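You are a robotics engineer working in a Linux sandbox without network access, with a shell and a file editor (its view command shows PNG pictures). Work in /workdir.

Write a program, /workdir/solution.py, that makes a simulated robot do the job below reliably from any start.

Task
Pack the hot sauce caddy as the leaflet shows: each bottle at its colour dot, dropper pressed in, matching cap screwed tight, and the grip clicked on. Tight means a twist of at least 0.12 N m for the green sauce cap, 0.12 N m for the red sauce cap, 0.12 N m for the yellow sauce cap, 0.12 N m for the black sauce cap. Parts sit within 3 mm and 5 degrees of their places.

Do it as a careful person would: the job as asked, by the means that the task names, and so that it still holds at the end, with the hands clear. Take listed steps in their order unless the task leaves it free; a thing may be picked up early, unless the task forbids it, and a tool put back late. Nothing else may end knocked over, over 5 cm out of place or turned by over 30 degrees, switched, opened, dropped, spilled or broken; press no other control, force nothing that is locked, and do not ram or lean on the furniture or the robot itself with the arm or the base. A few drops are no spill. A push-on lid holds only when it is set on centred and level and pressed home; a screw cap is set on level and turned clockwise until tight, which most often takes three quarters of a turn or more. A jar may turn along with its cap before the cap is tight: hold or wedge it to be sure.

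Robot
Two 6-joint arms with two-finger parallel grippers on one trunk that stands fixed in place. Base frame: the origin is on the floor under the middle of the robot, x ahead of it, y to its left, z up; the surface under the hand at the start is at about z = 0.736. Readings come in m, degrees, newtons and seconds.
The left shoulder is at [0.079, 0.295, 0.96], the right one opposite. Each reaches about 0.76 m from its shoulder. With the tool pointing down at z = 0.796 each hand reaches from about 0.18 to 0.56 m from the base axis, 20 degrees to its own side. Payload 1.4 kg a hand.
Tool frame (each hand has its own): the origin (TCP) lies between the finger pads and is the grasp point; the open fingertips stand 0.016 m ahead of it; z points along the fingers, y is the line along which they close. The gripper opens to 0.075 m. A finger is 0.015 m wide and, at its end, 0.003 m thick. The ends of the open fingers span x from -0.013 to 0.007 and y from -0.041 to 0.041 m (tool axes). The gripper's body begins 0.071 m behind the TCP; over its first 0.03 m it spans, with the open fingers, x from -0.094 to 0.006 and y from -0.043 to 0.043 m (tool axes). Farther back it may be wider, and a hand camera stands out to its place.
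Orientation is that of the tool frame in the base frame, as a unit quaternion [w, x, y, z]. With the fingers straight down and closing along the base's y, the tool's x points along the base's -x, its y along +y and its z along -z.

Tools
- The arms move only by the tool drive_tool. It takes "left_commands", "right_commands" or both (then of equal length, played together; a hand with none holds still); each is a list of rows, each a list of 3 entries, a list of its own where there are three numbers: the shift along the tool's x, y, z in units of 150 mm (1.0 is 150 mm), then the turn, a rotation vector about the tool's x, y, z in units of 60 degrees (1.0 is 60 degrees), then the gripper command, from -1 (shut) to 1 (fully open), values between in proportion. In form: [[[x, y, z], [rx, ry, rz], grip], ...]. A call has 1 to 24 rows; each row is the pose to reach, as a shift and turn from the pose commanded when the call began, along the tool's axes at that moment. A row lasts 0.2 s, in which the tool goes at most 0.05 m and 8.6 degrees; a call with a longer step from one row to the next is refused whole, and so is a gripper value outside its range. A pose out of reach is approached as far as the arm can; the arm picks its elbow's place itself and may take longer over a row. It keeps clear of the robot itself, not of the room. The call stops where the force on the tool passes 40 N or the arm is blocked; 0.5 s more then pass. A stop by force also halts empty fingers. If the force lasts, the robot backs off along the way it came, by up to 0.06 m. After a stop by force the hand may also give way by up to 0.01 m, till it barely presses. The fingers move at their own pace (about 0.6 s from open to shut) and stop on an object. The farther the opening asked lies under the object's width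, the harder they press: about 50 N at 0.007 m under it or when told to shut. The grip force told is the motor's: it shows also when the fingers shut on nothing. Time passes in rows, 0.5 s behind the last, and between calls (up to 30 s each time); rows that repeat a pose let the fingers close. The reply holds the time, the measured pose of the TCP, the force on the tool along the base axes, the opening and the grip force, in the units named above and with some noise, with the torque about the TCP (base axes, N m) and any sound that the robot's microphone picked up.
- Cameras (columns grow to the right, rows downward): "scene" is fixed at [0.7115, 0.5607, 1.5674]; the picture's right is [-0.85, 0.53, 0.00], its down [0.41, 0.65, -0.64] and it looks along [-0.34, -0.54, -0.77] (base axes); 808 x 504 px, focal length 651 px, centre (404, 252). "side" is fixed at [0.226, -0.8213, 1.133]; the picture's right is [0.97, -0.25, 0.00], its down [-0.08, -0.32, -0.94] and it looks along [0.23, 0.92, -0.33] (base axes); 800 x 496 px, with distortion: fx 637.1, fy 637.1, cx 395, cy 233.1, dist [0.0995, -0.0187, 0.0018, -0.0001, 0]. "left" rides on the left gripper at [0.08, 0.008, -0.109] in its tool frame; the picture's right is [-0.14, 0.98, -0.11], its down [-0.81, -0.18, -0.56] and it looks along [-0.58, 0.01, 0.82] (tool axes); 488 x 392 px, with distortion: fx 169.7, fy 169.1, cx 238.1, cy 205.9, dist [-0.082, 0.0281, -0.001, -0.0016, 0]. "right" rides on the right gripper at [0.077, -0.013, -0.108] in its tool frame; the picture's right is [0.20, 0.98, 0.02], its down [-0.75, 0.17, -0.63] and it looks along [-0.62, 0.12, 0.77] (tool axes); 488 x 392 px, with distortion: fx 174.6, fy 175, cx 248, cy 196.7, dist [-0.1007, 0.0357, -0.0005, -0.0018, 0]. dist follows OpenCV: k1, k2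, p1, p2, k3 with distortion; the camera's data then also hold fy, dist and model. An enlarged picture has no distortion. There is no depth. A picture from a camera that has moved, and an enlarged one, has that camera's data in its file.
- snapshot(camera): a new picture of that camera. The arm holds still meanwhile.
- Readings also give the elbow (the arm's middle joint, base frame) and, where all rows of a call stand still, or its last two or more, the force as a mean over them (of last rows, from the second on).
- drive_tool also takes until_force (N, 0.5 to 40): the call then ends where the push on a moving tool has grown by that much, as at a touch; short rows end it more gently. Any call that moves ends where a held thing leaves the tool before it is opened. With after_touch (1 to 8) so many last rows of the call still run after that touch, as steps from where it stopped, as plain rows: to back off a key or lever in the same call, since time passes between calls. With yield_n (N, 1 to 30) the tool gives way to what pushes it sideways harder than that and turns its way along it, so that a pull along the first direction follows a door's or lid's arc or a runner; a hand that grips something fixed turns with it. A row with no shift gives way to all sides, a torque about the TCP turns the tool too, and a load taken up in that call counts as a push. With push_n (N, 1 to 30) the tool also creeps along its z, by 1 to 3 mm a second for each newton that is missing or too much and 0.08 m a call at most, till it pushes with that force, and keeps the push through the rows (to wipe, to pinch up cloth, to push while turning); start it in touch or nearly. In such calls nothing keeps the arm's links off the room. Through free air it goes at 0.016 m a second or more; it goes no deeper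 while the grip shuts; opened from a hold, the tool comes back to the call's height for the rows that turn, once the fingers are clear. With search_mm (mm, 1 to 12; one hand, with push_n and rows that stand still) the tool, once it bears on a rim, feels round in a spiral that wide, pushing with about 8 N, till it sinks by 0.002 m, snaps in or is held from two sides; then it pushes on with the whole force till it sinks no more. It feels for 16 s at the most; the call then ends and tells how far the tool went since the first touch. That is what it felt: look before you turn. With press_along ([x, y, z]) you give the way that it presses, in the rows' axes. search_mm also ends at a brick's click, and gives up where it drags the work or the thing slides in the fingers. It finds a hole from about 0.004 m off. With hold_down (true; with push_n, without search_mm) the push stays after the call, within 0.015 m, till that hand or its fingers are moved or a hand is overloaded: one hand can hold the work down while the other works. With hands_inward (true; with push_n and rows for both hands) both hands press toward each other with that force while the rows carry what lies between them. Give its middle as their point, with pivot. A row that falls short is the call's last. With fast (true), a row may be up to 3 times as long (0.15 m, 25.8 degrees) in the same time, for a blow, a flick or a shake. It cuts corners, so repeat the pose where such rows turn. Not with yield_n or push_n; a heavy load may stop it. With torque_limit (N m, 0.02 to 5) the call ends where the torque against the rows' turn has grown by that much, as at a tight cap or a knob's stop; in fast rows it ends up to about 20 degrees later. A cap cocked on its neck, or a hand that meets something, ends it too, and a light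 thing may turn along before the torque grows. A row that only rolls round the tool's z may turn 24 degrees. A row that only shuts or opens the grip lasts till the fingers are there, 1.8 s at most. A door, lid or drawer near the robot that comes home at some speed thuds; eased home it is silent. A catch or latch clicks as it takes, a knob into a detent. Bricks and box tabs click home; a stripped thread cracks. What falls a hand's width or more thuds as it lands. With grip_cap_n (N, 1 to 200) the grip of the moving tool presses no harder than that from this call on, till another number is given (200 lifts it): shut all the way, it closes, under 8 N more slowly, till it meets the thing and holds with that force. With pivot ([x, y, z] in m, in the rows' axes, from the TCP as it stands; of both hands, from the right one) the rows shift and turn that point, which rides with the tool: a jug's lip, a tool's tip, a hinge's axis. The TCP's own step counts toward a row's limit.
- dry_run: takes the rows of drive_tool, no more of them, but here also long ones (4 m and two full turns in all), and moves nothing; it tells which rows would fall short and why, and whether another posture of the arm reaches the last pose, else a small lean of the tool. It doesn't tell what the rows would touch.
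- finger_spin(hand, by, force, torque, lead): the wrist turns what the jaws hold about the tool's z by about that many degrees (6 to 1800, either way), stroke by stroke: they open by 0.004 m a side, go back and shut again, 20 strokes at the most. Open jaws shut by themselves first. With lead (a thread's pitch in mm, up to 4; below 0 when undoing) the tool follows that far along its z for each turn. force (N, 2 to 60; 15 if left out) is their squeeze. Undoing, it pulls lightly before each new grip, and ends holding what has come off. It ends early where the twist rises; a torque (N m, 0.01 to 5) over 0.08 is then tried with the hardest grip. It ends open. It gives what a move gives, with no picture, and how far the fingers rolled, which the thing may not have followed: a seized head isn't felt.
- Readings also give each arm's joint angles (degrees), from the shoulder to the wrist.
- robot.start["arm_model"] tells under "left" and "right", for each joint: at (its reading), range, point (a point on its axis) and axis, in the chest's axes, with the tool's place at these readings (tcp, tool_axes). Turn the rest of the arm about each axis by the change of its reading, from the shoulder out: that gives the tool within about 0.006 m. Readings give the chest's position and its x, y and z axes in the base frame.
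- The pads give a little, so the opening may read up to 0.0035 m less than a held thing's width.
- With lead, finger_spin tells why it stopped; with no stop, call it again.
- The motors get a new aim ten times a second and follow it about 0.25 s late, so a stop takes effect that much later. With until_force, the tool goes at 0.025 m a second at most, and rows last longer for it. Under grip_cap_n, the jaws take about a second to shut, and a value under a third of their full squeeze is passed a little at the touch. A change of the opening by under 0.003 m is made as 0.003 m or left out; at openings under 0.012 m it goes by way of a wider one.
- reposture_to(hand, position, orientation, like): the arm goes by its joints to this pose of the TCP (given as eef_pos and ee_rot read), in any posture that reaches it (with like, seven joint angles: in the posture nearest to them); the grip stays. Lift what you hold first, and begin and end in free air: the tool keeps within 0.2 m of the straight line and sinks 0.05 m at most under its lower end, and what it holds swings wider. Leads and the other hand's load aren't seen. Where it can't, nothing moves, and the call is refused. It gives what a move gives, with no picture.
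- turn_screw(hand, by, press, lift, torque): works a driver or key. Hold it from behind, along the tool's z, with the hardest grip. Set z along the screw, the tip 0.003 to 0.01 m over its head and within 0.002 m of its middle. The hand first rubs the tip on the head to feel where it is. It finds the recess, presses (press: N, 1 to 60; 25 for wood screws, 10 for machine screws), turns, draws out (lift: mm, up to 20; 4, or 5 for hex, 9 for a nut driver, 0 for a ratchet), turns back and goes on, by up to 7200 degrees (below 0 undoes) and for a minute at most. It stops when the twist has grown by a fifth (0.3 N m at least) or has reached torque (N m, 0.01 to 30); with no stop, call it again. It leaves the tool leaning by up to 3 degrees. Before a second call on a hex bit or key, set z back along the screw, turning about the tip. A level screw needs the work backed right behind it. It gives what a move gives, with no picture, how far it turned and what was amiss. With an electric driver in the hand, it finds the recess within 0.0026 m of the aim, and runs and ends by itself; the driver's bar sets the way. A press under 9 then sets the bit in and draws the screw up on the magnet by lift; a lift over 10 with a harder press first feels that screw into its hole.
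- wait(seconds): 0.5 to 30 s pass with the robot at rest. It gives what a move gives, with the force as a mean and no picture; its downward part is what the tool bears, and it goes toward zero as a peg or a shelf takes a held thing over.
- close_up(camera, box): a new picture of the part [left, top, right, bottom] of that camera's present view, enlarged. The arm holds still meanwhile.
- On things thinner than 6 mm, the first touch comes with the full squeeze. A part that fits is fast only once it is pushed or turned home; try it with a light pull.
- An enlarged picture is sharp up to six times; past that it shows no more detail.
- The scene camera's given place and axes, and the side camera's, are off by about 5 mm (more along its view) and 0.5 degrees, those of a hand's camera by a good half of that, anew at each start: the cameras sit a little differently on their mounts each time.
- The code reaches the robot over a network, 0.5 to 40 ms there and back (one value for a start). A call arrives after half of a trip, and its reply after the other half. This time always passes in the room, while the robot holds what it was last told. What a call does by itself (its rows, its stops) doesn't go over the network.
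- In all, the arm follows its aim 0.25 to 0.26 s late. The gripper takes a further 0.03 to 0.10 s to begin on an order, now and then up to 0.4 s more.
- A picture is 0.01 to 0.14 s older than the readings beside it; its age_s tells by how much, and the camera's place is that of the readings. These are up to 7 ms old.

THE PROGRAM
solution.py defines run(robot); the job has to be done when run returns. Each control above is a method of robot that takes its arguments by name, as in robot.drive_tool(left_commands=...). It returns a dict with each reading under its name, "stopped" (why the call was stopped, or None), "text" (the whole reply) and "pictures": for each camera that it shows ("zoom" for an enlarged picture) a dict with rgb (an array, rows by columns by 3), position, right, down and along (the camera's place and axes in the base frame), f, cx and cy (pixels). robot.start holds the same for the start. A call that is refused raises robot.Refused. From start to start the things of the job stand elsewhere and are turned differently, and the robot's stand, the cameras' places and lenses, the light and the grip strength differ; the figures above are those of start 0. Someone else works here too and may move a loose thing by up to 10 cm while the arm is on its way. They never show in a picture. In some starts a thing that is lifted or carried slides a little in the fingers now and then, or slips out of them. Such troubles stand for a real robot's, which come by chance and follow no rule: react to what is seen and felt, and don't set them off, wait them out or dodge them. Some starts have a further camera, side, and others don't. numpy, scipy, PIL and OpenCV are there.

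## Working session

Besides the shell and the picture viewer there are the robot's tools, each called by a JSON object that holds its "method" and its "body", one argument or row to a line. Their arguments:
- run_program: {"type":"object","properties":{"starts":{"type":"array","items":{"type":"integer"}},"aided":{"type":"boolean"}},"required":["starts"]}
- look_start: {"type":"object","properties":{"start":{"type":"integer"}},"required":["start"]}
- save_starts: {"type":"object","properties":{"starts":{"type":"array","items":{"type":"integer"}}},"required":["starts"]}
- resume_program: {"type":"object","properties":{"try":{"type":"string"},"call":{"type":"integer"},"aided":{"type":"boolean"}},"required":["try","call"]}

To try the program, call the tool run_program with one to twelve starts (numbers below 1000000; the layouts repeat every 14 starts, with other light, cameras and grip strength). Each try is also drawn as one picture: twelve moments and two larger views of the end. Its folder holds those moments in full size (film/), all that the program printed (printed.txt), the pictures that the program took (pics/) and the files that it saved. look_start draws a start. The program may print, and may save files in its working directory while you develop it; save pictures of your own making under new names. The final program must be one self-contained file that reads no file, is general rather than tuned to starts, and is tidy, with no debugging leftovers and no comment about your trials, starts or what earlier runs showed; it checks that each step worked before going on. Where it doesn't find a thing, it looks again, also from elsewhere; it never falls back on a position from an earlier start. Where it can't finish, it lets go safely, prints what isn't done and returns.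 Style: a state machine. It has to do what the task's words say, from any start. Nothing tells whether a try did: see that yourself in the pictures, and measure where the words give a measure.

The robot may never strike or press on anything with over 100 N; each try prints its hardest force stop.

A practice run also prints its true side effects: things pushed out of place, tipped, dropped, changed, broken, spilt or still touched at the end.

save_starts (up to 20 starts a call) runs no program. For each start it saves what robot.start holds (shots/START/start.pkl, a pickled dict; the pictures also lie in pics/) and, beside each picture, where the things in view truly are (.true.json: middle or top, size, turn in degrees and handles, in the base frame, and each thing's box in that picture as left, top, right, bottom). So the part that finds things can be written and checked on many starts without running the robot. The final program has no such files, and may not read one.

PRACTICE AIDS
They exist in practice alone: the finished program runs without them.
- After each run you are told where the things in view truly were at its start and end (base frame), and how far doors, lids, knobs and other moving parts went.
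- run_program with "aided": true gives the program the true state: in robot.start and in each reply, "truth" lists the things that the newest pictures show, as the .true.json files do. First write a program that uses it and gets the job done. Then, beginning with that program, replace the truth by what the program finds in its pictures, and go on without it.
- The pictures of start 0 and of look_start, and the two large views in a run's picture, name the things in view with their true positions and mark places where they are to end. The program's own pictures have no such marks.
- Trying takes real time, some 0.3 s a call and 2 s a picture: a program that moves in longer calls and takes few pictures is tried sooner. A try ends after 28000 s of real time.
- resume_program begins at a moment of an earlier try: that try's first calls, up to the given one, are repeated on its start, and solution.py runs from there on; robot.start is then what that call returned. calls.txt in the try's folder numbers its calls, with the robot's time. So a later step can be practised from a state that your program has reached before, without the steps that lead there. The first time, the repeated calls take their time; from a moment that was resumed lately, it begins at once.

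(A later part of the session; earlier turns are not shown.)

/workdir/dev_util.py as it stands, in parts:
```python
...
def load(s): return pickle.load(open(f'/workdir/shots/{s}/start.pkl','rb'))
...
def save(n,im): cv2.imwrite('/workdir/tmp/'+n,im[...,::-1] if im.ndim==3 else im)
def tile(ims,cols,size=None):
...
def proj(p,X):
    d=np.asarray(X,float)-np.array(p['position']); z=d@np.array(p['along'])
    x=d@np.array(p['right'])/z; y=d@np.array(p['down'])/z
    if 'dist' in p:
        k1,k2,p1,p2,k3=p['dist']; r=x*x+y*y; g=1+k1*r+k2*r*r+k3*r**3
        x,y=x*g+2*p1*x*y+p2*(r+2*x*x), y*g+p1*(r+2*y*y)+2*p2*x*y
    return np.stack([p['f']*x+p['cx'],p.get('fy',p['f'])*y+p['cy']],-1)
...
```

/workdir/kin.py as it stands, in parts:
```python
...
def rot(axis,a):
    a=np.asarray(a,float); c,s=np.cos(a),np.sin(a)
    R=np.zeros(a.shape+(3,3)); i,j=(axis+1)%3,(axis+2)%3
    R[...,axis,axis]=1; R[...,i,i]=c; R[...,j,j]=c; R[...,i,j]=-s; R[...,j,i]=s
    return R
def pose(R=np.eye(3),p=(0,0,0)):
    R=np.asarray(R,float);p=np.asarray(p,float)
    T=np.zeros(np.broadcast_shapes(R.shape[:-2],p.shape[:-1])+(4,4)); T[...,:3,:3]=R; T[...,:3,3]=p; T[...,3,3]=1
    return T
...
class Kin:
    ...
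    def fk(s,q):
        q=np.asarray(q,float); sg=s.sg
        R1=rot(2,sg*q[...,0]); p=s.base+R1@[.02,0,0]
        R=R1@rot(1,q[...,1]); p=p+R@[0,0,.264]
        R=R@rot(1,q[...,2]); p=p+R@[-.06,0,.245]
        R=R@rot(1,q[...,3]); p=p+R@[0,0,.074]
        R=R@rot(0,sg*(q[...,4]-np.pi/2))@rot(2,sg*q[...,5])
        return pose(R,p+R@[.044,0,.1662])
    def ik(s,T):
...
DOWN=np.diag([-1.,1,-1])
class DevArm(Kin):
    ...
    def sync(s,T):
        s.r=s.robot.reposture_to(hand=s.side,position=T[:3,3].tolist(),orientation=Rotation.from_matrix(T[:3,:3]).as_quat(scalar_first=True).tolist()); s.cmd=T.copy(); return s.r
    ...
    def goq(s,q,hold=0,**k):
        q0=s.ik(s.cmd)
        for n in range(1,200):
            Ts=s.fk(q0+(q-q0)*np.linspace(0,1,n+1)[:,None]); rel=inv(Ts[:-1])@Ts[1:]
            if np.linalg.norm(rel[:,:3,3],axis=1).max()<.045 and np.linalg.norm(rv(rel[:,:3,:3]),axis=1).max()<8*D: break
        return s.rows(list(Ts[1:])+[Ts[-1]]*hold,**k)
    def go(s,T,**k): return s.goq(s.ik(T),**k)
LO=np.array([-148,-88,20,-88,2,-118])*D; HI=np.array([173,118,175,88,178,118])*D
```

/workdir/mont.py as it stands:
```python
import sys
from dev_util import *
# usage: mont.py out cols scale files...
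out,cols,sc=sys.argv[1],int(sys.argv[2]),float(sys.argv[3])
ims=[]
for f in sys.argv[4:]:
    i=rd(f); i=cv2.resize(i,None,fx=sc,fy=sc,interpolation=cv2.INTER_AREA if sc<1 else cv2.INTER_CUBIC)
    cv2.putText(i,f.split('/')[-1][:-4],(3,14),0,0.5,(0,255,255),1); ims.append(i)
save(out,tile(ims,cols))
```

```bash
cd /workdir; cat $(ls -d runs/* | tail -1)/out.txt
```

```text
sync [ 0.34  0.86 -0.81 -0.05 -0.33 -2.44] [ 4.70  0.40 -1.80] [-2.60 -0.40 -0.90] [0.01, 0.04, 0.02] 0.9518 1.4 None
dither [-0.13 -0.21  0.14 -0.07 -0.20 -0.07] [-0.21 -0.21  0.54] [ 0.30  0.20  0.70] [-0.02, 0.02, 0.02] 0.9461 5.9 None
dither [-0.02  0.14 -0.66 -0.10 -0.08 -0.17] [ 3.28  0.94  1.68] [-2.50 -0.80 -1.10] [0.0, -0.02, 0.01] 0.941 10.3 None
dither [-0.02 -0.79 -0.40  0.26 -0.06 -0.12] [ 0.70  0.07  6.29] [-0.40 -0.70 -0.20] [0.0, -0.04, -0.01] 0.9547 15.0 None
dither [-0.19 -0.29  0.05  0.20 -0.11  0.01] [-1.11  0.01  1.58] [-0.10 -0.10 -0.20] [-0.01, 0.02, -0.01] 0.9401 19.6 None
dither [ 0.00 -0.76 -0.18 -0.11  0.04 -0.17] [ 1.30  0.45  4.96] [ 0.40 -0.20 -0.10] [0.01, 0.03, 0.02] 0.9483 24.0 None
go [ 0.45  1.21 -0.03 -1.76  0.62  0.84] [ 4.40 -1.10 -9.90] [-0.70  0.40  0.80] [0.01, 0.02, -0.01] 0.7899 26.3 None
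z0.768 [ 0.41  1.81 -0.11 -0.42  0.62  0.76] [ -2.60  -3.40 -13.20] [-0.57  0.11  1.37] [-0.02, -0.01, -0.04] 0.7812 27.4 None
z0.764 [ 0.39  1.74  0.00 -0.32  0.59  0.75] [ -3.50  -3.60 -13.00] [-0.30  0.53  1.27] [-0.03, 0.02, -0.04] 0.777 28.5 None
z0.760 [ 0.38  1.39  0.17 -0.40  0.59  0.75] [ -3.10  -3.40 -11.00] [-0.38  0.34  1.15] [-0.02, 0.01, -0.04] 0.771 29.6 None
z0.756 [ 0.37  1.61  0.24 -0.17  0.62  0.68] [ -5.30  -4.00 -12.80] [-0.11  0.14  1.02] [-0.03, 0.02, -0.02] 0.7688 30.7 None
z0.752 [ 0.35  1.50  0.26 -0.33  0.59  0.67] [ -4.50  -3.60 -12.10] [-0.36  0.42  1.15] [-0.02, -0.01, -0.03] 0.7641 31.8 None
z0.748 [ 0.29  1.62  0.26 -0.36  0.61  0.65] [ -5.10  -3.30 -13.00] [ 0.00  0.45  1.46] [-0.05, 0.02, -0.03] 0.761 33.0 None
z0.744 [ 0.31  1.61  0.03 -0.25  0.61  0.65] [ -4.30  -3.10 -12.10] [-0.11  0.49  1.51] [-0.04, 0.01, -0.02] 0.7561 34.1 None
z0.740 [ 0.26  2.04  0.10 -0.74  0.47  0.58] [ -4.30  -3.10 -15.90] [-0.52  0.04  2.64] [-0.04, 0.04, -0.03] 0.7559 35.2 None
z0.736 [ 0.27  2.47  0.18 -1.25  0.47  0.59] [ -4.30  -3.20 -19.70] [-1.54 -0.55  4.23] [-0.04, 0.07, -0.02] 0.7557 36.3 None
z0.732 [ 0.30  2.96  0.23 -1.72  0.49  0.65] [ -4.40  -3.40 -23.80] [-0.38 -0.48  5.39] [-0.05, 0.02, -0.04] 0.7558 37.4 None
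z0.728 [ 0.23  3.41  0.23 -2.16  0.32  0.57] [ -4.40  -3.30 -27.50] [-2.17 -1.21  7.64] [-0.04, 0.05, -0.02] 0.7555 38.5 None
z0.724 [ 0.23  3.84  0.29 -2.69  0.25  0.52] [ -4.30  -3.40 -31.30] [-2.63 -1.68  9.43] [-0.02, 0.06, -0.03] 0.7553 39.6 None
z0.720 [ 0.18  4.24  0.31 -3.13  0.07  0.45] [ -4.20  -3.40 -34.60] [-3.72 -1.75 11.21] [-0.01, 0.07, -0.03] 0.7546 40.8 None
z0.716 [ 0.17  4.66  0.38 -3.65  0.01  0.44] [ -4.10  -3.50 -38.40] [-4.10 -2.08 12.37] [-0.03, 0.03, -0.03] 0.7544 41.9 None
z0.720 [ 0.11  4.19  0.38 -3.17 -0.08  0.46] [ -4.20  -3.30 -34.60] [-2.50 -1.25 11.58] [-0.02, 0.05, 0.01] 0.7546 43.0 None
z0.726 [ 0.13  3.49  0.38 -2.46 -0.08  0.47] [ -4.20  -3.50 -28.90] [-2.58 -1.77 10.70] [0.01, 0.03, -0.01] 0.7549 44.1 None
z0.732 [ 0.11  2.79  0.40 -1.80 -0.08  0.46] [ -4.40  -3.40 -23.30] [-2.69 -1.51  8.14] [0.0, 0.02, -0.01] 0.7553 45.2 None
z0.738 [ 0.09  2.13  0.30 -1.03 -0.08  0.40] [ -4.50  -3.30 -17.60] [-2.43 -0.94  6.60] [-0.03, -0.02, -0.04] 0.7556 46.4 None
z0.744 [ 0.12  1.50  0.19 -0.31 -0.09  0.41] [ -4.30  -3.50 -12.00] [-0.07 -0.56  5.82] [-0.03, 0.07, -0.05] 0.756 47.5 None
z0.750 [ 0.13  0.87  0.01  0.48 -0.11  0.42] [-4.20 -3.60 -6.20] [-0.02 -0.19  5.02] [0.03, 0.0, -0.02] 0.7562 48.6 None
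z0.756 [ 0.09  0.26 -0.14  1.13 -0.09  0.40] [-4.10 -3.20 -0.70] [-0.65 -0.17  2.33] [-0.01, 0.02, -0.01] 0.7567 49.7 None
z0.762 [ 0.08 -0.32 -0.38  1.84 -0.09  0.40] [-3.70 -3.00  4.90] [ 0.48  0.14  1.15] [0.04, -0.01, -0.04] 0.7571 50.8 None
z0.768 [ 0.06 -0.87 -0.69  0.93 -0.10  0.38] [ 3.20 -0.20  9.40] [ 0.46  0.48 -0.76] [0.04, 0.0, -0.01] 0.7586 51.9 None
z0.774 [ 0.05 -1.41 -0.99  0.74 -0.12  0.38] [  7.20   1.30  14.20] [ 0.09 -0.07 -1.44] [0.02, -0.02, 0.0] 0.7598 53.0 None
until [ 0.11  3.15  0.50 -2.32 -0.10  0.46] [ -4.30  -3.40 -26.70] [ 0.10 -0.50  3.90] [-0.02, 0.06, 0.02] 0.7567 55.5 stopped in row 1 (left hand): the force on the tool changed by as much as was asked; the commanded pose now lies on the row's line, as far along as the tool got
tool's z of: [100.0, -140.0]
chest position: [-0.0001, 0.0002, 0.96]
chest axes: [[1.0, 0.0, 0.0], [0.0, 1.0, 0.0001], [0.0, -0.0001, 1.0]]
stopped in row 1 (left hand): the force on the tool changed by as much as was asked; the commanded pose now lies on the row's line, as far along as the tool got
wait [ 0.11  3.15  0.50 -2.32 -0.10  0.46] [ -4.30  -3.40 -26.70] [ 0.82 -0.31  3.16] [0.01, 0.0, 0.01] 0.7567 57.0 None
push [ 0.15  2.58  0.97 -2.46 -0.20  0.49] [ -4.00  -4.00 -24.20] [-2.36 -1.60  8.28] [-0.01, 0.08, -0.02] 0.7542 59.1 None
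t_grasp_force: 0.1
right_joint angles: [41.2, 10.3, 0.0, 88.8, 80.9, 89.8, 40.3]
right_elbow: [0.1101, -0.256, 1.2199]
left joints allow a turn about the tool's z of: [100.0, -140.0]
chest position: [-0.0003, 0.0001, 0.96]
chest axes: [[1.0, 0.0, 0.0003], [0.0, 1.0, 0.0003], [-0.0003, -0.0003, 1.0]]
wait [ 0.14  2.58  0.97 -2.46 -0.25  0.48] [ -4.00  -4.00 -24.20] [-4.80 -2.82 14.64] [-0.02, 0.09, -0.04] 0.7542 60.6 None
```

```bash
cd /workdir; cat >> kin.py <<'E'
def zoom_at(robot,name,pic,c,rad):
    from dev_util import proj
    uv=proj(pic,np.array(c)+rad*np.array([pic['right'],pic['down'],-pic['right'],-pic['down']]))
    h,w=pic['rgb'].shape[:2]
    lo=np.clip(uv.min(0),0,[w-10,h-10]); hi=np.clip(uv.max(0),lo+10,[w,h])
    return robot.close_up(camera=name,box=[int(lo[0]),int(lo[1]),int(hi[0]),int(hi[1])])['pictures']['zoom']
def tool_R(az,tilt=0,roll=0,lean=0):
    return rot(2,az*D)@DOWN@rot(1,-tilt*D)@rot(0,lean*D)@rot(2,roll*D)
E
cat > solution.py <<'E'
import sys,pickle,time; sys.path.insert(0,'/workdir')
from kin import *
def run(robot):
    L=DevArm(robot,'left'); R=DevArm(robot,'right'); P=robot.start['pictures']; log=[]
    tr={t['name']:t for t in robot.start['truth']}
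    def rec(tag,p,a=None): log.append((tag,p,a.r if a else None)); print(len(log),tag)
    L.sync(pose(tool_R(50),[.25,.55,1.0]))
    for n in ['dropper insert','caddy grip','low divider','tall divider','sauce caddy','red sauce bottle','yellow sauce cap','black sauce bottle']:
        for c in('side','scene'): rec(n+' '+c,zoom_at(robot,c,P[c],tr[n]['centre'],np.linalg.norm(tr[n]['size'])/2))
    for roll,g in[(0,-1),(90,1),(90,-1),(-90,0)]:
        R.grip=g; R.go(pose(tool_R(-15,0,roll),[.36,-.36,1.02]),hold=5)
        rec('gripper',robot.snapshot(camera='side')['pictures']['side'],R)
        rec('gripper',zoom_at(robot,'side',P['side'],(R.cmd@[-.03,0,-.03,1])[:3],.065),R)
        p=robot.snapshot(camera='right')['pictures']['right']; rec('own',p,R)
        rec('own',zoom_at(robot,'right',p,R.r['right_eef_pos'],.045),R)
    R.grip=1
    for pos,az,tilt,n in[([.42,-.325,.8],-4,0,None),([.47,-.17,.83],20,10,'caddy grip'),([.42,-.06,.92],35,30,None),([.52,0,.86],35,35,'sauce caddy')]:
        R.go(pose(tool_R(az,tilt),pos),hold=3)
        p=robot.snapshot(camera='right')['pictures']['right']; rec('wide',p,R)
        if n: rec(n,zoom_at(robot,'right',p,tr[n]['centre'],np.linalg.norm(tr[n]['size'])/2),R)
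        else: rec('d',zoom_at(robot,'right',p,[.422,-.325,.744],.03),R)
    pickle.dump((robot.start,log),open('log.pkl','wb'))
E
```

```text
(no output)
```

{"method": "run_program", "body": {
  "starts": [0],
  "aided": true
}}

```text
start 0: the program ran to its end; ended at 28 s after 50 calls; force stops 0; side effects: none; picture: runs/009_start0/film.png
truly, at the start (base frame, m): sauce caddy middle [0.558, 0.03, 0.762], turned -17.0 degrees; low divider middle [0.569, -0.2, 0.767], turned 104.0 degrees; tall divider middle [0.617, -0.18, 0.829], turned 103.0 degrees; green sauce bottle middle [0.445, 0.283, 0.811], turned 23.0 degrees; red sauce bottle middle [0.43, 0.204, 0.811], turned 142.0 degrees; yellow sauce bottle middle [0.557, 0.163, 0.811], turned -61.0 degrees; black sauce bottle middle [0.575, 0.261, 0.811], turned 97.0 degrees; caddy grip middle [0.489, -0.159, 0.756], turned -138.0 degrees; dropper insert middle [0.422, -0.325, 0.744], turned -19.0 degrees; green sauce cap middle [0.352, 0.278, 0.76], turned -94.0 degrees; dropper insert middle [0.383, -0.286, 0.744], turned -66.0 degrees; red sauce cap middle [0.381, 0.375, 0.75], turned -63.0 degrees; dropper insert middle [0.552, -0.295, 0.753], turned -171.0 degrees; yellow sauce cap middle [0.368, 0.182, 0.76], turned -41.0 degrees; dropper insert middle [0.599, -0.323, 0.744], turned 120.0 degrees; black sauce cap middle [0.338, 0.138, 0.76], turned -128.0 degrees
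truly, at the end (base frame, m): sauce caddy middle [0.558, 0.03, 0.762], turned -17.0 degrees; low divider middle [0.569, -0.2, 0.767], turned 104.0 degrees; tall divider middle [0.617, -0.18, 0.829], turned 103.0 degrees; green sauce bottle middle [0.445, 0.283, 0.811], turned 23.0 degrees; red sauce bottle middle [0.43, 0.204, 0.811], turned 142.0 degrees; yellow sauce bottle middle [0.557, 0.163, 0.811], turned -61.0 degrees; black sauce bottle middle [0.575, 0.261, 0.811], turned 97.0 degrees; caddy grip middle [0.489, -0.159, 0.756], turned -138.0 degrees; dropper insert middle [0.422, -0.325, 0.744], turned -19.0 degrees; green sauce cap middle [0.352, 0.278, 0.76], turned -94.0 degrees; dropper insert middle [0.383, -0.286, 0.744], turned -66.0 degrees; red sauce cap middle [0.381, 0.375, 0.75], turned -63.0 degrees; dropper insert middle [0.552, -0.295, 0.753], turned -171.0 degrees; yellow sauce cap middle [0.368, 0.182, 0.76], turned -41.0 degrees; dropper insert middle [0.599, -0.323, 0.744], turned 120.0 degrees; black sauce cap middle [0.338, 0.138, 0.76], turned -128.0 degrees
1 dropper insert side
2 dropper insert scene
3 caddy grip side
4 caddy grip scene
5 low divider side
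6 low divider scene
7 tall divider side
8 tall divider scene
9 sauce caddy side
10 sauce caddy scene
11 red sauce bottle side
12 red sauce bottle scene
13 yellow sauce cap side
14 yellow sauce cap scene
15 black sauce bottle side
16 black sauce bottle scene
17 gripper
18 gripper
19 own
20 own
21 gripper
22 gripper
23 own
24 own
25 gripper
26 gripper
27 own
28 own
29 gripper
30 gripper
31 own
32 own
33 wide
34 d
35 wide
36 caddy grip
37 wide
38 d
39 wide
40 sauce caddy
```

```bash
cd /workdir; python3 -c "
from dev_util import *
st,log=pickle.load(open('runs/009_start0/log.pkl','rb'))
save('a.png',tile([log[i][1]['rgb'] for i in(16,17,20,21,23,25)],2))
save('b.png',tile([log[i][1]['rgb'] for i in(19,29,33,35,38,39)],2))
"
```

```text
(no output)
```

View /workdir/tmp/a.png

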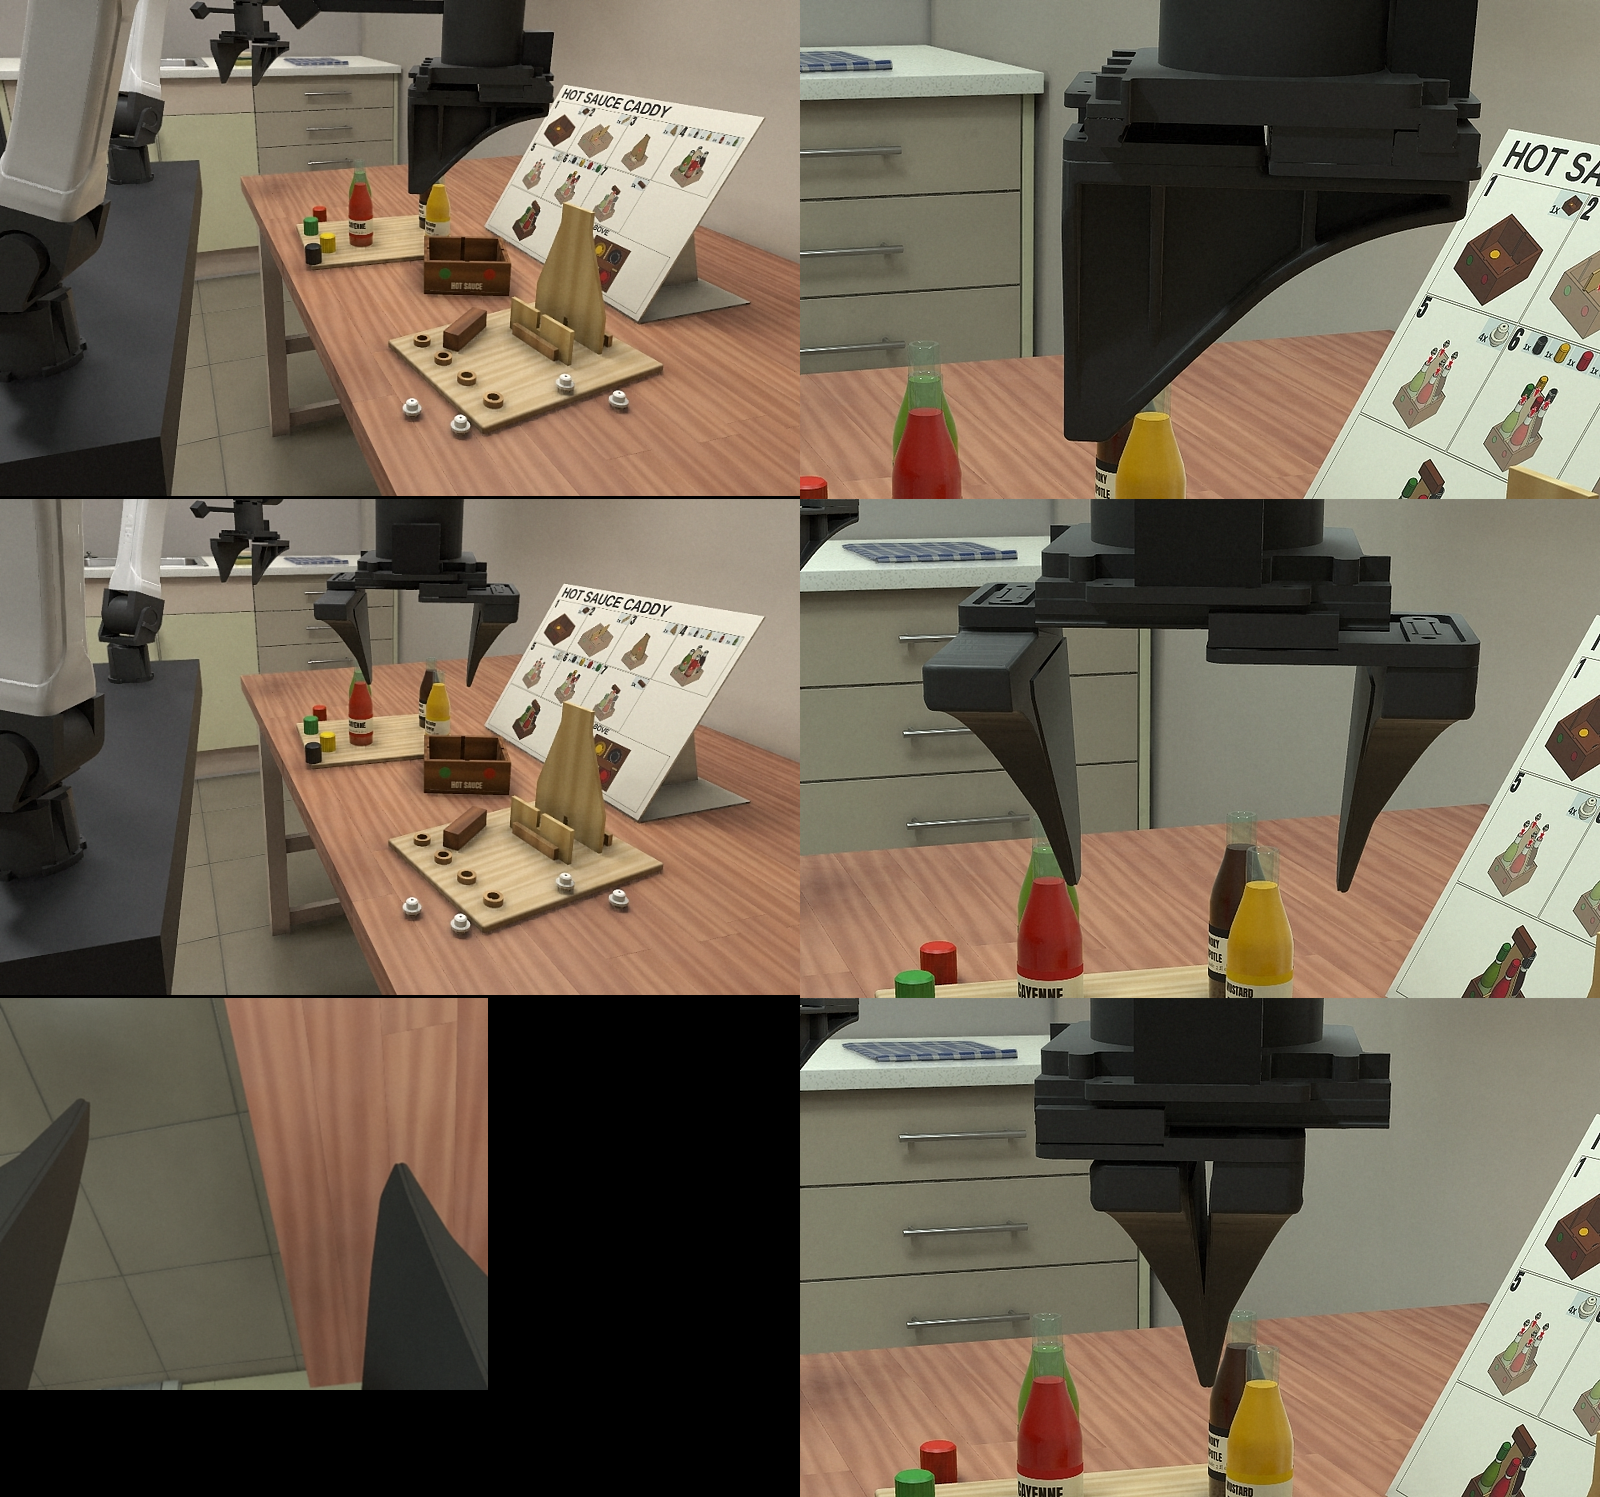

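View /workdir/tmp/b.png

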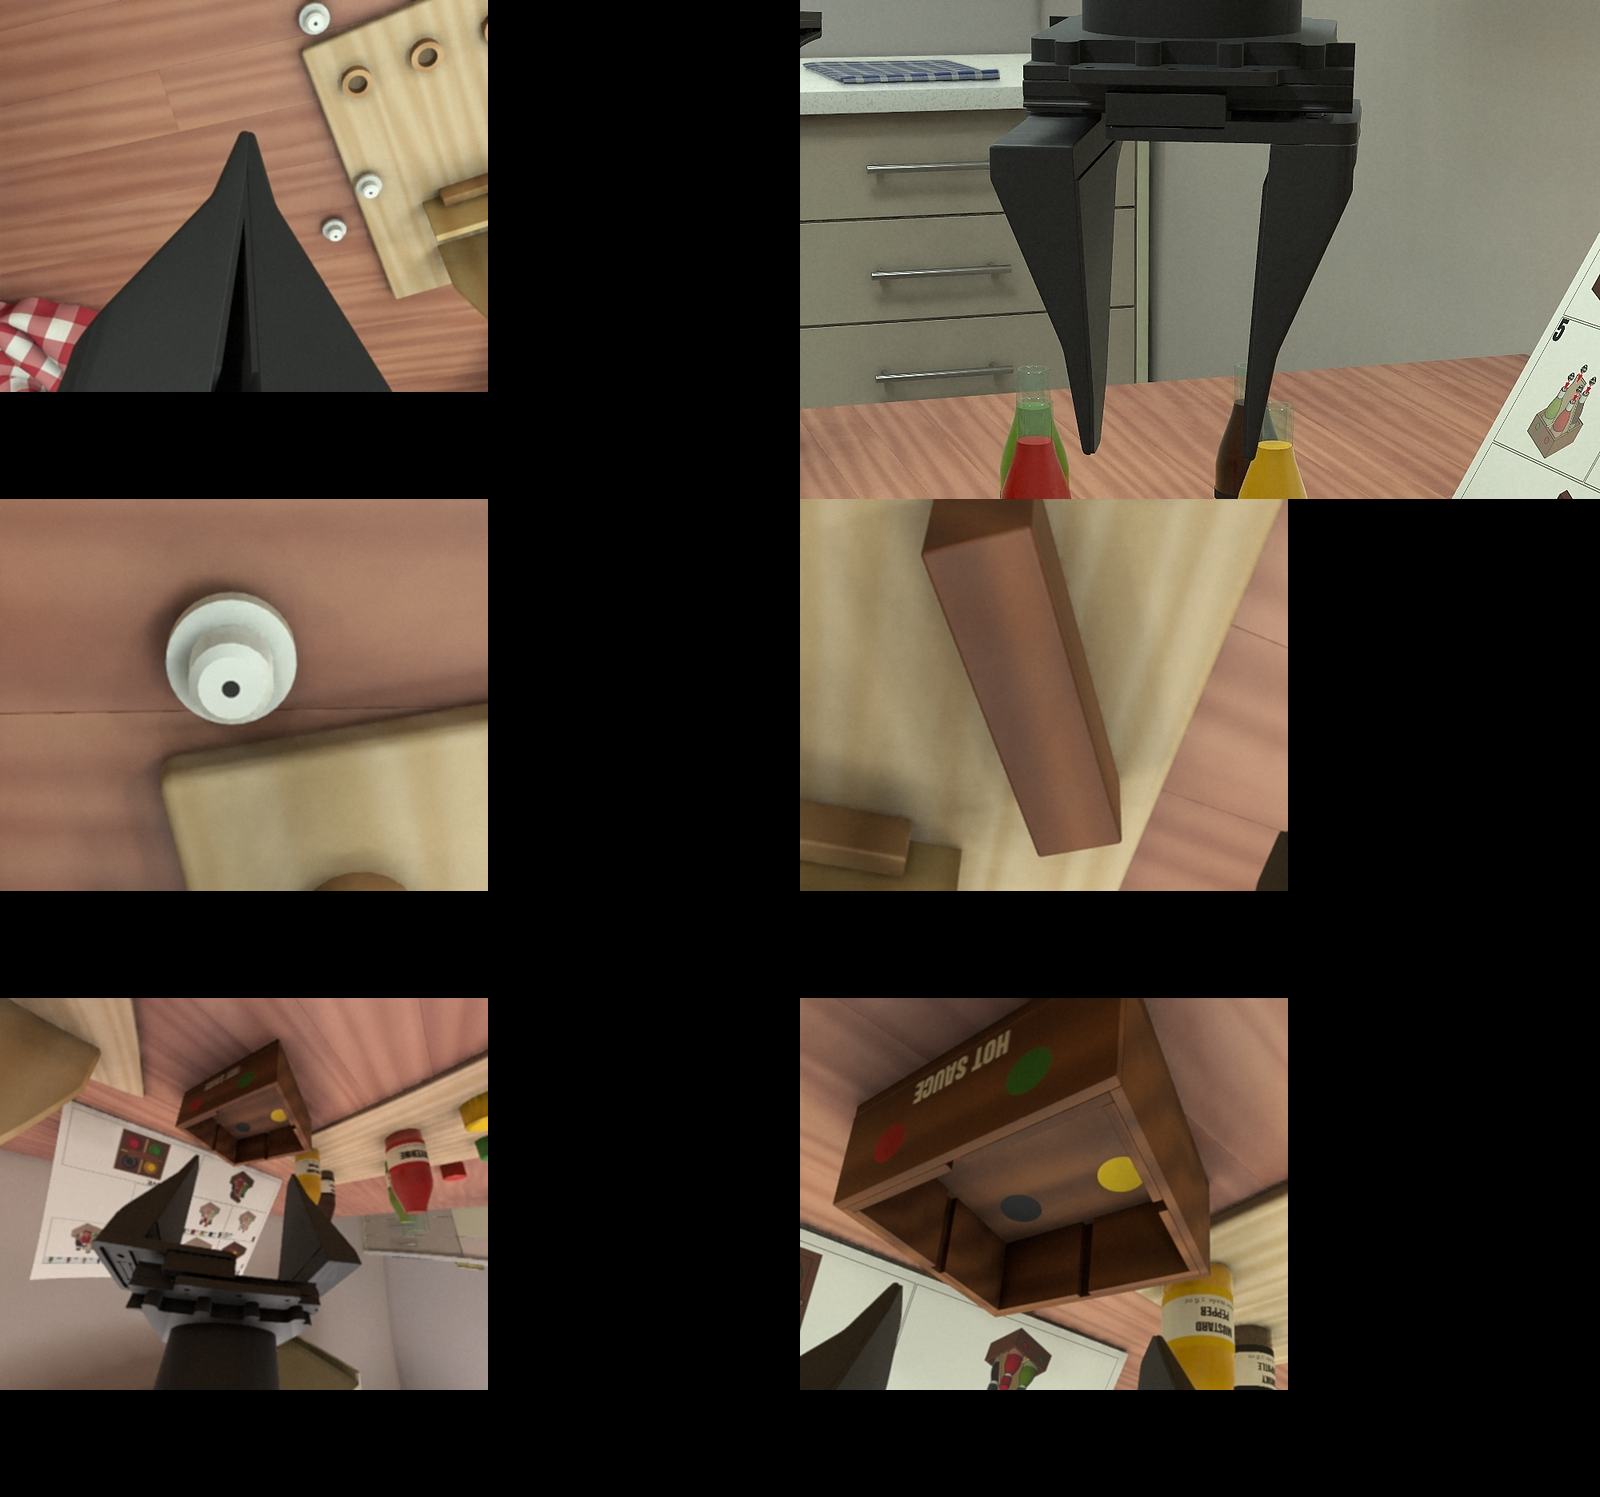

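```bash
cd /workdir; cat >> dev_util.py <<'E'
def rect(p,o,ex_,ey_,ur,vr,ppm,sc=1,step=10):
    U,V=np.meshgrid(np.arange(ur[0],ur[1],1/ppm),np.arange(vr[1],vr[0],-1/ppm))
    X=np.array(o)+sc*1e-3*(U[...,None]*ex_+V[...,None]*np.array(ey_))
    uv=proj(p,X).astype(np.float32)-0.5
    im=cv2.remap(p['rgb'],uv[...,0],uv[...,1],cv2.INTER_CUBIC)
    im=(255*(im/255)**.7).astype(np.uint8); g=im.copy()
    for u in range(-300,300,step):
        x=int((u-ur[0])*ppm); cv2.line(g,(x,0),(x,2000),(0,255,255),1); y=int((vr[1]-u)*ppm); cv2.line(g,(0,y),(2000,y),(0,255,255),1)
    im=cv2.addWeighted(im,.75,g,.25,0)
    for u in range(-300,300,step):
        cv2.putText(im,str(u),(int((u-ur[0])*ppm)-6,10),0,.33,(0,0,255)); cv2.putText(im,str(u),(0,int((vr[1]-u)*ppm)+3),0,.33,(0,0,255))
    return im
E
python3 -c "
from dev_util import *
st,log=pickle.load(open('runs/009_start0/log.pkl','rb'))
tr={t['name']:t for t in st['truth']}; L={t:p for t,p,_ in log}
def v(n,ur,vr,ppm,step,yaw=False):
    t=tr[n];p=L[n+' side'];o=np.r_[t['centre'][:2],t['foot_top_z'][0]];d=o-p['position'];e=np.array([d[1],-d[0],0]);e/=np.linalg.norm(e)
    if yaw: a=np.radians(t['yaw']);e=-np.array([np.cos(a),np.sin(a),0])
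    return rect(p,o,e,[0,0,1],ur,vr,ppm,.949,step)
a=[v('red sauce bottle',(-35,35),(-20,160),5,10),v('tall divider',(-80,80),(-20,205),4,10,1)]
b=np.vstack([v('dropper insert',(-20,20),(-10,25),12,2*2)[:420,:480],v('yellow sauce cap',(-24,24),(-10,38),10,5)[:480,:480]])
save('a.png',np.hstack(a+[b]))
"
```

```text
(no output)
```

View /workdir/tmp/a.png

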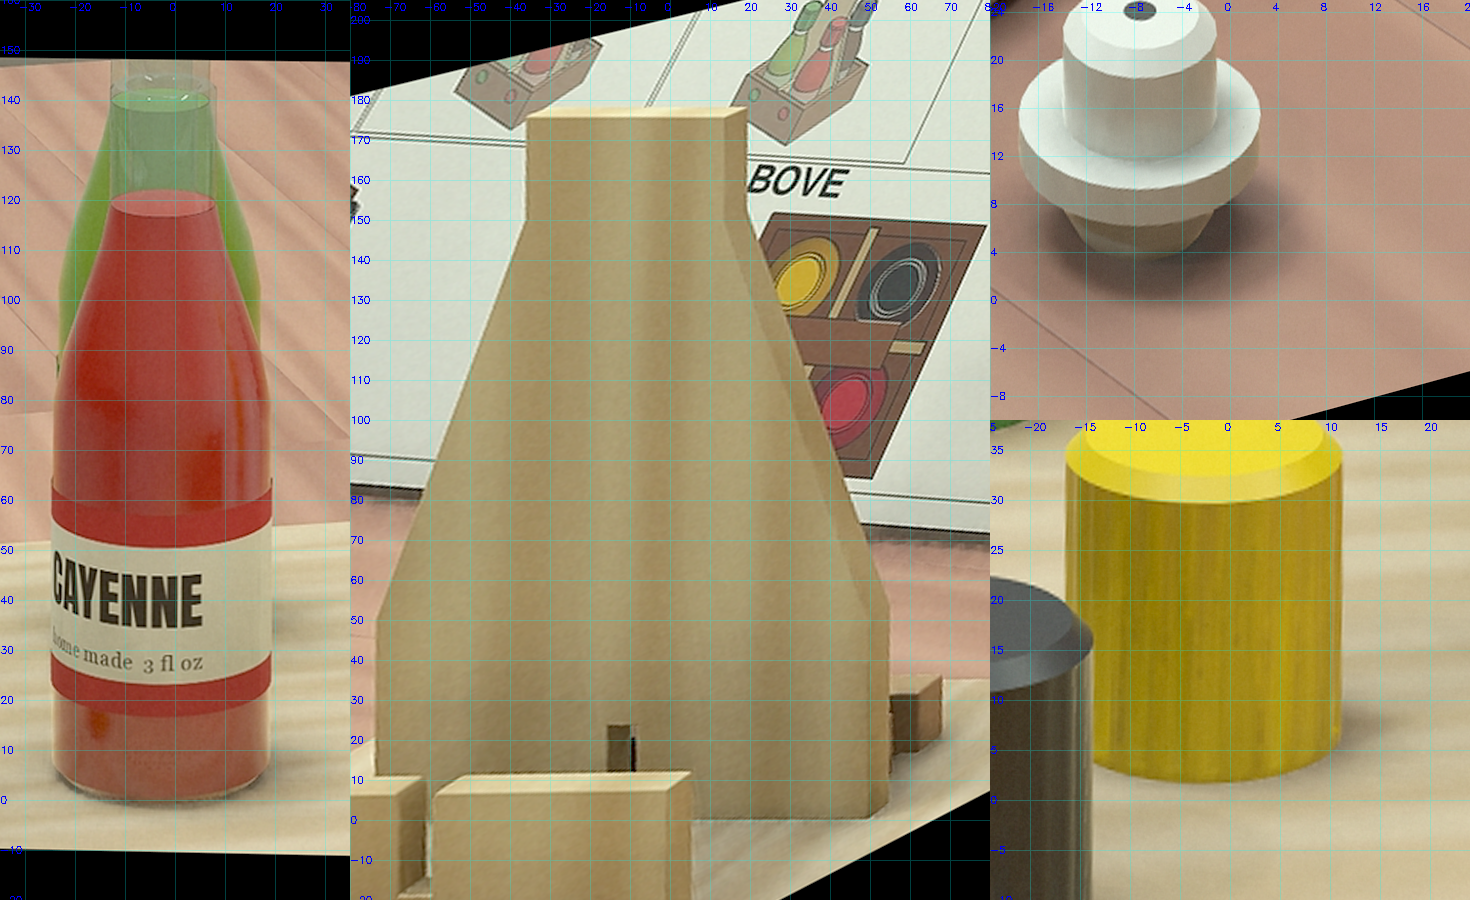

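```bash
cd /workdir
cat > solution.py <<'E'
import sys,pickle,time; sys.path.insert(0,'/workdir')
from kin import *
from dev_util import proj
def run(robot):
    A={s:DevArm(robot,s) for s in('left','right')}; P=robot.start['pictures']; log=[]
    tr=robot.start['truth']; rng=np.random.default_rng(1)
    def rec(tag,p,a=None): log.append((tag,p,a.side if a else None,a.r if a else None,a.cmd if a else None))
    for s,a in A.items(): a.sync(pose(tool_R(-50*a.sg),[.25,-.55*a.sg,1.0]))
    for c in('side','scene'): rec(c,robot.snapshot(camera=c)['pictures'][c])
    for t in tr:
        for c in('side','scene'):
            try: rec(c,zoom_at(robot,c,P[c],t['centre'],np.linalg.norm(t['size'])/2))
            except robot.Refused as e: pass
    for s,a in A.items():
        n=0
        while n<36:
            az=rng.uniform(-10,40)*a.sg; r=rng.uniform(.3,.52)
            T=pose(tool_R(az,rng.uniform(-5,40),rng.uniform(-90,90),rng.uniform(-20,20)),a.base+[r*np.cos(az*D),r*np.sin(az*D),rng.uniform(.01,.06)])
            q=a.ik(T)
            if (q<LO+.1).any() or (q>HI-.1).any(): continue
            path=a.fk(np.linspace(a.ik(a.cmd),q,10))
            if min((path@[0,0,0,1])[:,2].min(),(path@[.09,0,-.1,1])[:,2].min(),(path@[-.09,0,-.04,1])[:,2].min())<.968: continue
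            n+=1; a.grip=[1,-1,0][n%3]; a.goq(q,hold=4)
            p=robot.snapshot(camera=s)['pictures'][s]; rec('wide',p,a)
            if n<10: rec('own',zoom_at(robot,s,p,a.r[s+'_eef_pos'],.045),a)
            for t in [tr[i] for i in rng.permutation(len(tr))[:7]]+[tr[0]]:
                u,v=proj(p,t['centre']); d=np.array(t['centre'])-p['position']
                if 30<u<458 and 20<v<230 and d@p['along']>.5*np.linalg.norm(d) and np.linalg.norm(d)<.5:
                    try: rec('zoom',zoom_at(robot,s,p,t['centre'],np.linalg.norm(t['size'])/2+.02),a)
                    except robot.Refused as e: pass
        a.go(pose(tool_R(-50*a.sg),[.25,-.55*a.sg,1.0]))
    pickle.dump((robot.start,log),open('log.pkl','wb'))
E
```

```text
(no output)
```

{"method": "run_program", "body": {
  "starts": [3,11,12],
  "aided": true
}}

```text
start 3: the program ran to its end; ended at 250 s after 471 calls; force stops 0; side effects: none; picture: runs/010_start3/film.png
truly, at the start (base frame, m): sauce caddy middle [0.524, 0.031, 0.76], turned -26.0 degrees; low divider middle [0.524, -0.172, 0.766], turned 81.0 degrees; tall divider middle [0.569, -0.164, 0.828], turned 83.0 degrees; green sauce bottle middle [0.513, 0.287, 0.81], turned 59.0 degrees; red sauce bottle middle [0.624, 0.279, 0.81], turned 135.0 degrees; yellow sauce bottle middle [0.584, 0.231, 0.81], turned 77.0 degrees; black sauce bottle middle [0.488, 0.204, 0.81], turned -177.0 degrees; caddy grip middle [0.452, -0.077, 0.755], turned 142.0 degrees; dropper insert middle [0.442, -0.253, 0.752], turned 44.0 degrees; green sauce cap middle [0.398, 0.306, 0.758], turned 20.0 degrees; dropper insert middle [0.364, -0.094, 0.742], turned 77.0 degrees; red sauce cap middle [0.483, 0.474, 0.748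], turned 124.0 degrees; dropper insert middle [0.535, -0.289, 0.742], turned -43.0 degrees; yellow sauce cap middle [0.42, 0.226, 0.758], turned 83.0 degrees; dropper insert middle [0.633, -0.229, 0.742], turned 44.0 degrees; black sauce cap middle [0.413, 0.268, 0.758], turned -89.0 degrees
truly, at the end (base frame, m): sauce caddy middle [0.524, 0.031, 0.76], turned -26.0 degrees; low divider middle [0.524, -0.172, 0.766], turned 81.0 degrees; tall divider middle [0.569, -0.164, 0.828], turned 83.0 degrees; green sauce bottle middle [0.513, 0.287, 0.81], turned 59.0 degrees; red sauce bottle middle [0.624, 0.279, 0.81], turned 135.0 degrees; yellow sauce bottle middle [0.584, 0.231, 0.81], turned 77.0 degrees; black sauce bottle middle [0.488, 0.204, 0.81], turned -177.0 degrees; caddy grip middle [0.452, -0.077, 0.755], turned 142.0 degrees; dropper insert middle [0.442, -0.253, 0.752], turned 44.0 degrees; green sauce cap middle [0.398, 0.306, 0.758], turned 20.0 degrees; dropper insert middle [0.364, -0.094, 0.742], turned 77.0 degrees; red sauce cap middle [0.483, 0.474, 0.748], turned 124.0 degrees; dropper insert middle [0.535, -0.289, 0.742], turned -43.0 degrees; yellow sauce cap middle [0.42, 0.226, 0.758], turned 83.0 degrees; dropper insert middle [0.633, -0.229, 0.742], turned 44.0 degrees; black sauce cap middle [0.413, 0.268, 0.758], turned -89.0 degrees

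start 11: the program ran to its end; ended at 256 s after 459 calls; force stops 0; side effects: none; picture: runs/010_start11/film.png
truly, at the start (base frame, m): sauce caddy middle [0.452, 0.043, 0.771], turned -5.0 degrees; low divider middle [0.486, -0.156, 0.776], turned 101.0 degrees; tall divider middle [0.534, -0.161, 0.841], turned 109.0 degrees; green sauce bottle middle [0.497, 0.26, 0.822], turned -138.0 degrees; red sauce bottle middle [0.442, 0.228, 0.822], turned 7.0 degrees; yellow sauce bottle middle [0.509, 0.339, 0.822], turned -63.0 degrees; black sauce bottle middle [0.434, 0.295, 0.822], turned -7.0 degrees; caddy grip middle [0.413, -0.134, 0.766], turned -19.0 degrees; dropper insert middle [0.45, -0.249, 0.762], turned 20.0 degrees; green sauce cap middle [0.39, 0.243, 0.769], turned -74.0 degrees; dropper insert middle [0.597, -0.189, 0.762], turned -102.0 degrees; red sauce cap middle [0.391, 0.4, 0.759], turned 129.0 degrees; dropper insert middle [0.32, -0.209, 0.754], turned -29.0 degrees; yellow sauce cap middle [0.312, 0.3, 0.769], turned 114.0 degrees; dropper insert middle [0.513, -0.313, 0.752], turned 151.0 degrees; black sauce cap middle [0.306, 0.201, 0.769], turned -81.0 degrees
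truly, at the end (base frame, m): sauce caddy middle [0.452, 0.043, 0.771], turned -5.0 degrees; low divider middle [0.486, -0.156, 0.776], turned 101.0 degrees; tall divider middle [0.534, -0.161, 0.841], turned 109.0 degrees; green sauce bottle middle [0.497, 0.26, 0.822], turned -138.0 degrees; red sauce bottle middle [0.442, 0.228, 0.822], turned 7.0 degrees; yellow sauce bottle middle [0.509, 0.339, 0.822], turned -63.0 degrees; black sauce bottle middle [0.434, 0.295, 0.822], turned -7.0 degrees; caddy grip middle [0.413, -0.134, 0.766], turned -19.0 degrees; dropper insert middle [0.45, -0.249, 0.762], turned 20.0 degrees; green sauce cap middle [0.39, 0.243, 0.769], turned -74.0 degrees; dropper insert middle [0.597, -0.189, 0.762], turned -102.0 degrees; red sauce cap middle [0.391, 0.4, 0.759], turned 129.0 degrees; dropper insert middle [0.32, -0.209, 0.754], turned -29.0 degrees; yellow sauce cap middle [0.312, 0.3, 0.769], turned 114.0 degrees; dropper insert middle [0.513, -0.313, 0.752], turned 151.0 degrees; black sauce cap middle [0.306, 0.201, 0.769], turned -81.0 degrees

start 12: the program ran to its end; ended at 243 s after 467 calls; force stops 0; side effects: none; picture: runs/010_start12/film.png
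truly, at the start (base frame, m): sauce caddy middle [0.424, -0.056, 0.756], turned -91.0 degrees; low divider middle [0.461, -0.317, 0.761], turned 73.0 degrees; tall divider middle [0.538, -0.343, 0.821], turned 75.0 degrees; green sauce bottle middle [0.658, 0.145, 0.748], turned 88.0 degrees; red sauce bottle middle [0.439, 0.137, 0.804], turned 7.0 degrees; yellow sauce bottle middle [0.438, 0.208, 0.804], turned 3.0 degrees; black sauce bottle middle [0.512, 0.195, 0.804], turned 24.0 degrees; caddy grip middle [0.401, -0.29, 0.751], turned 89.0 degrees; dropper insert middle [0.372, -0.358, 0.748], turned 99.0 degrees; green sauce cap middle [0.347, 0.205, 0.754], turned -158.0 degrees; dropper insert middle [0.495, -0.412, 0.748], turned -5.0 degrees; red sauce cap middle [0.436, 0.316, 0.744], turned 53.0 degrees; dropper insert middle [0.543, -0.248, 0.748], turned -24.0 degrees; yellow sauce cap middle [0.318, 0.071, 0.754], turned -148.0 degrees; dropper insert middle [0.331, -0.415, 0.739], turned -90.0 degrees; black sauce cap middle [0.351, 0.146, 0.754], turned 10.0 degrees
truly, at the end (base frame, m): sauce caddy middle [0.424, -0.056, 0.756], turned -91.0 degrees; low divider middle [0.461, -0.317, 0.761], turned 73.0 degrees; tall divider middle [0.538, -0.343, 0.821], turned 75.0 degrees; green sauce bottle middle [0.658, 0.145, 0.748], turned 88.0 degrees; red sauce bottle middle [0.439, 0.137, 0.804], turned 7.0 degrees; yellow sauce bottle middle [0.438, 0.208, 0.804], turned 3.0 degrees; black sauce bottle middle [0.512, 0.195, 0.804], turned 24.0 degrees; caddy grip middle [0.401, -0.29, 0.751], turned 89.0 degrees; dropper insert middle [0.372, -0.358, 0.748], turned 99.0 degrees; green sauce cap middle [0.347, 0.205, 0.754], turned -158.0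 degrees; dropper insert middle [0.495, -0.412, 0.748], turned -5.0 degrees; red sauce cap middle [0.436, 0.316, 0.744], turned 53.0 degrees; dropper insert middle [0.543, -0.248, 0.748], turned -24.0 degrees; yellow sauce cap middle [0.318, 0.071, 0.754], turned -148.0 degrees; dropper insert middle [0.331, -0.415, 0.739], turned -90.0 degrees; black sauce cap middle [0.351, 0.146, 0.754], turned 10.0 degrees
```

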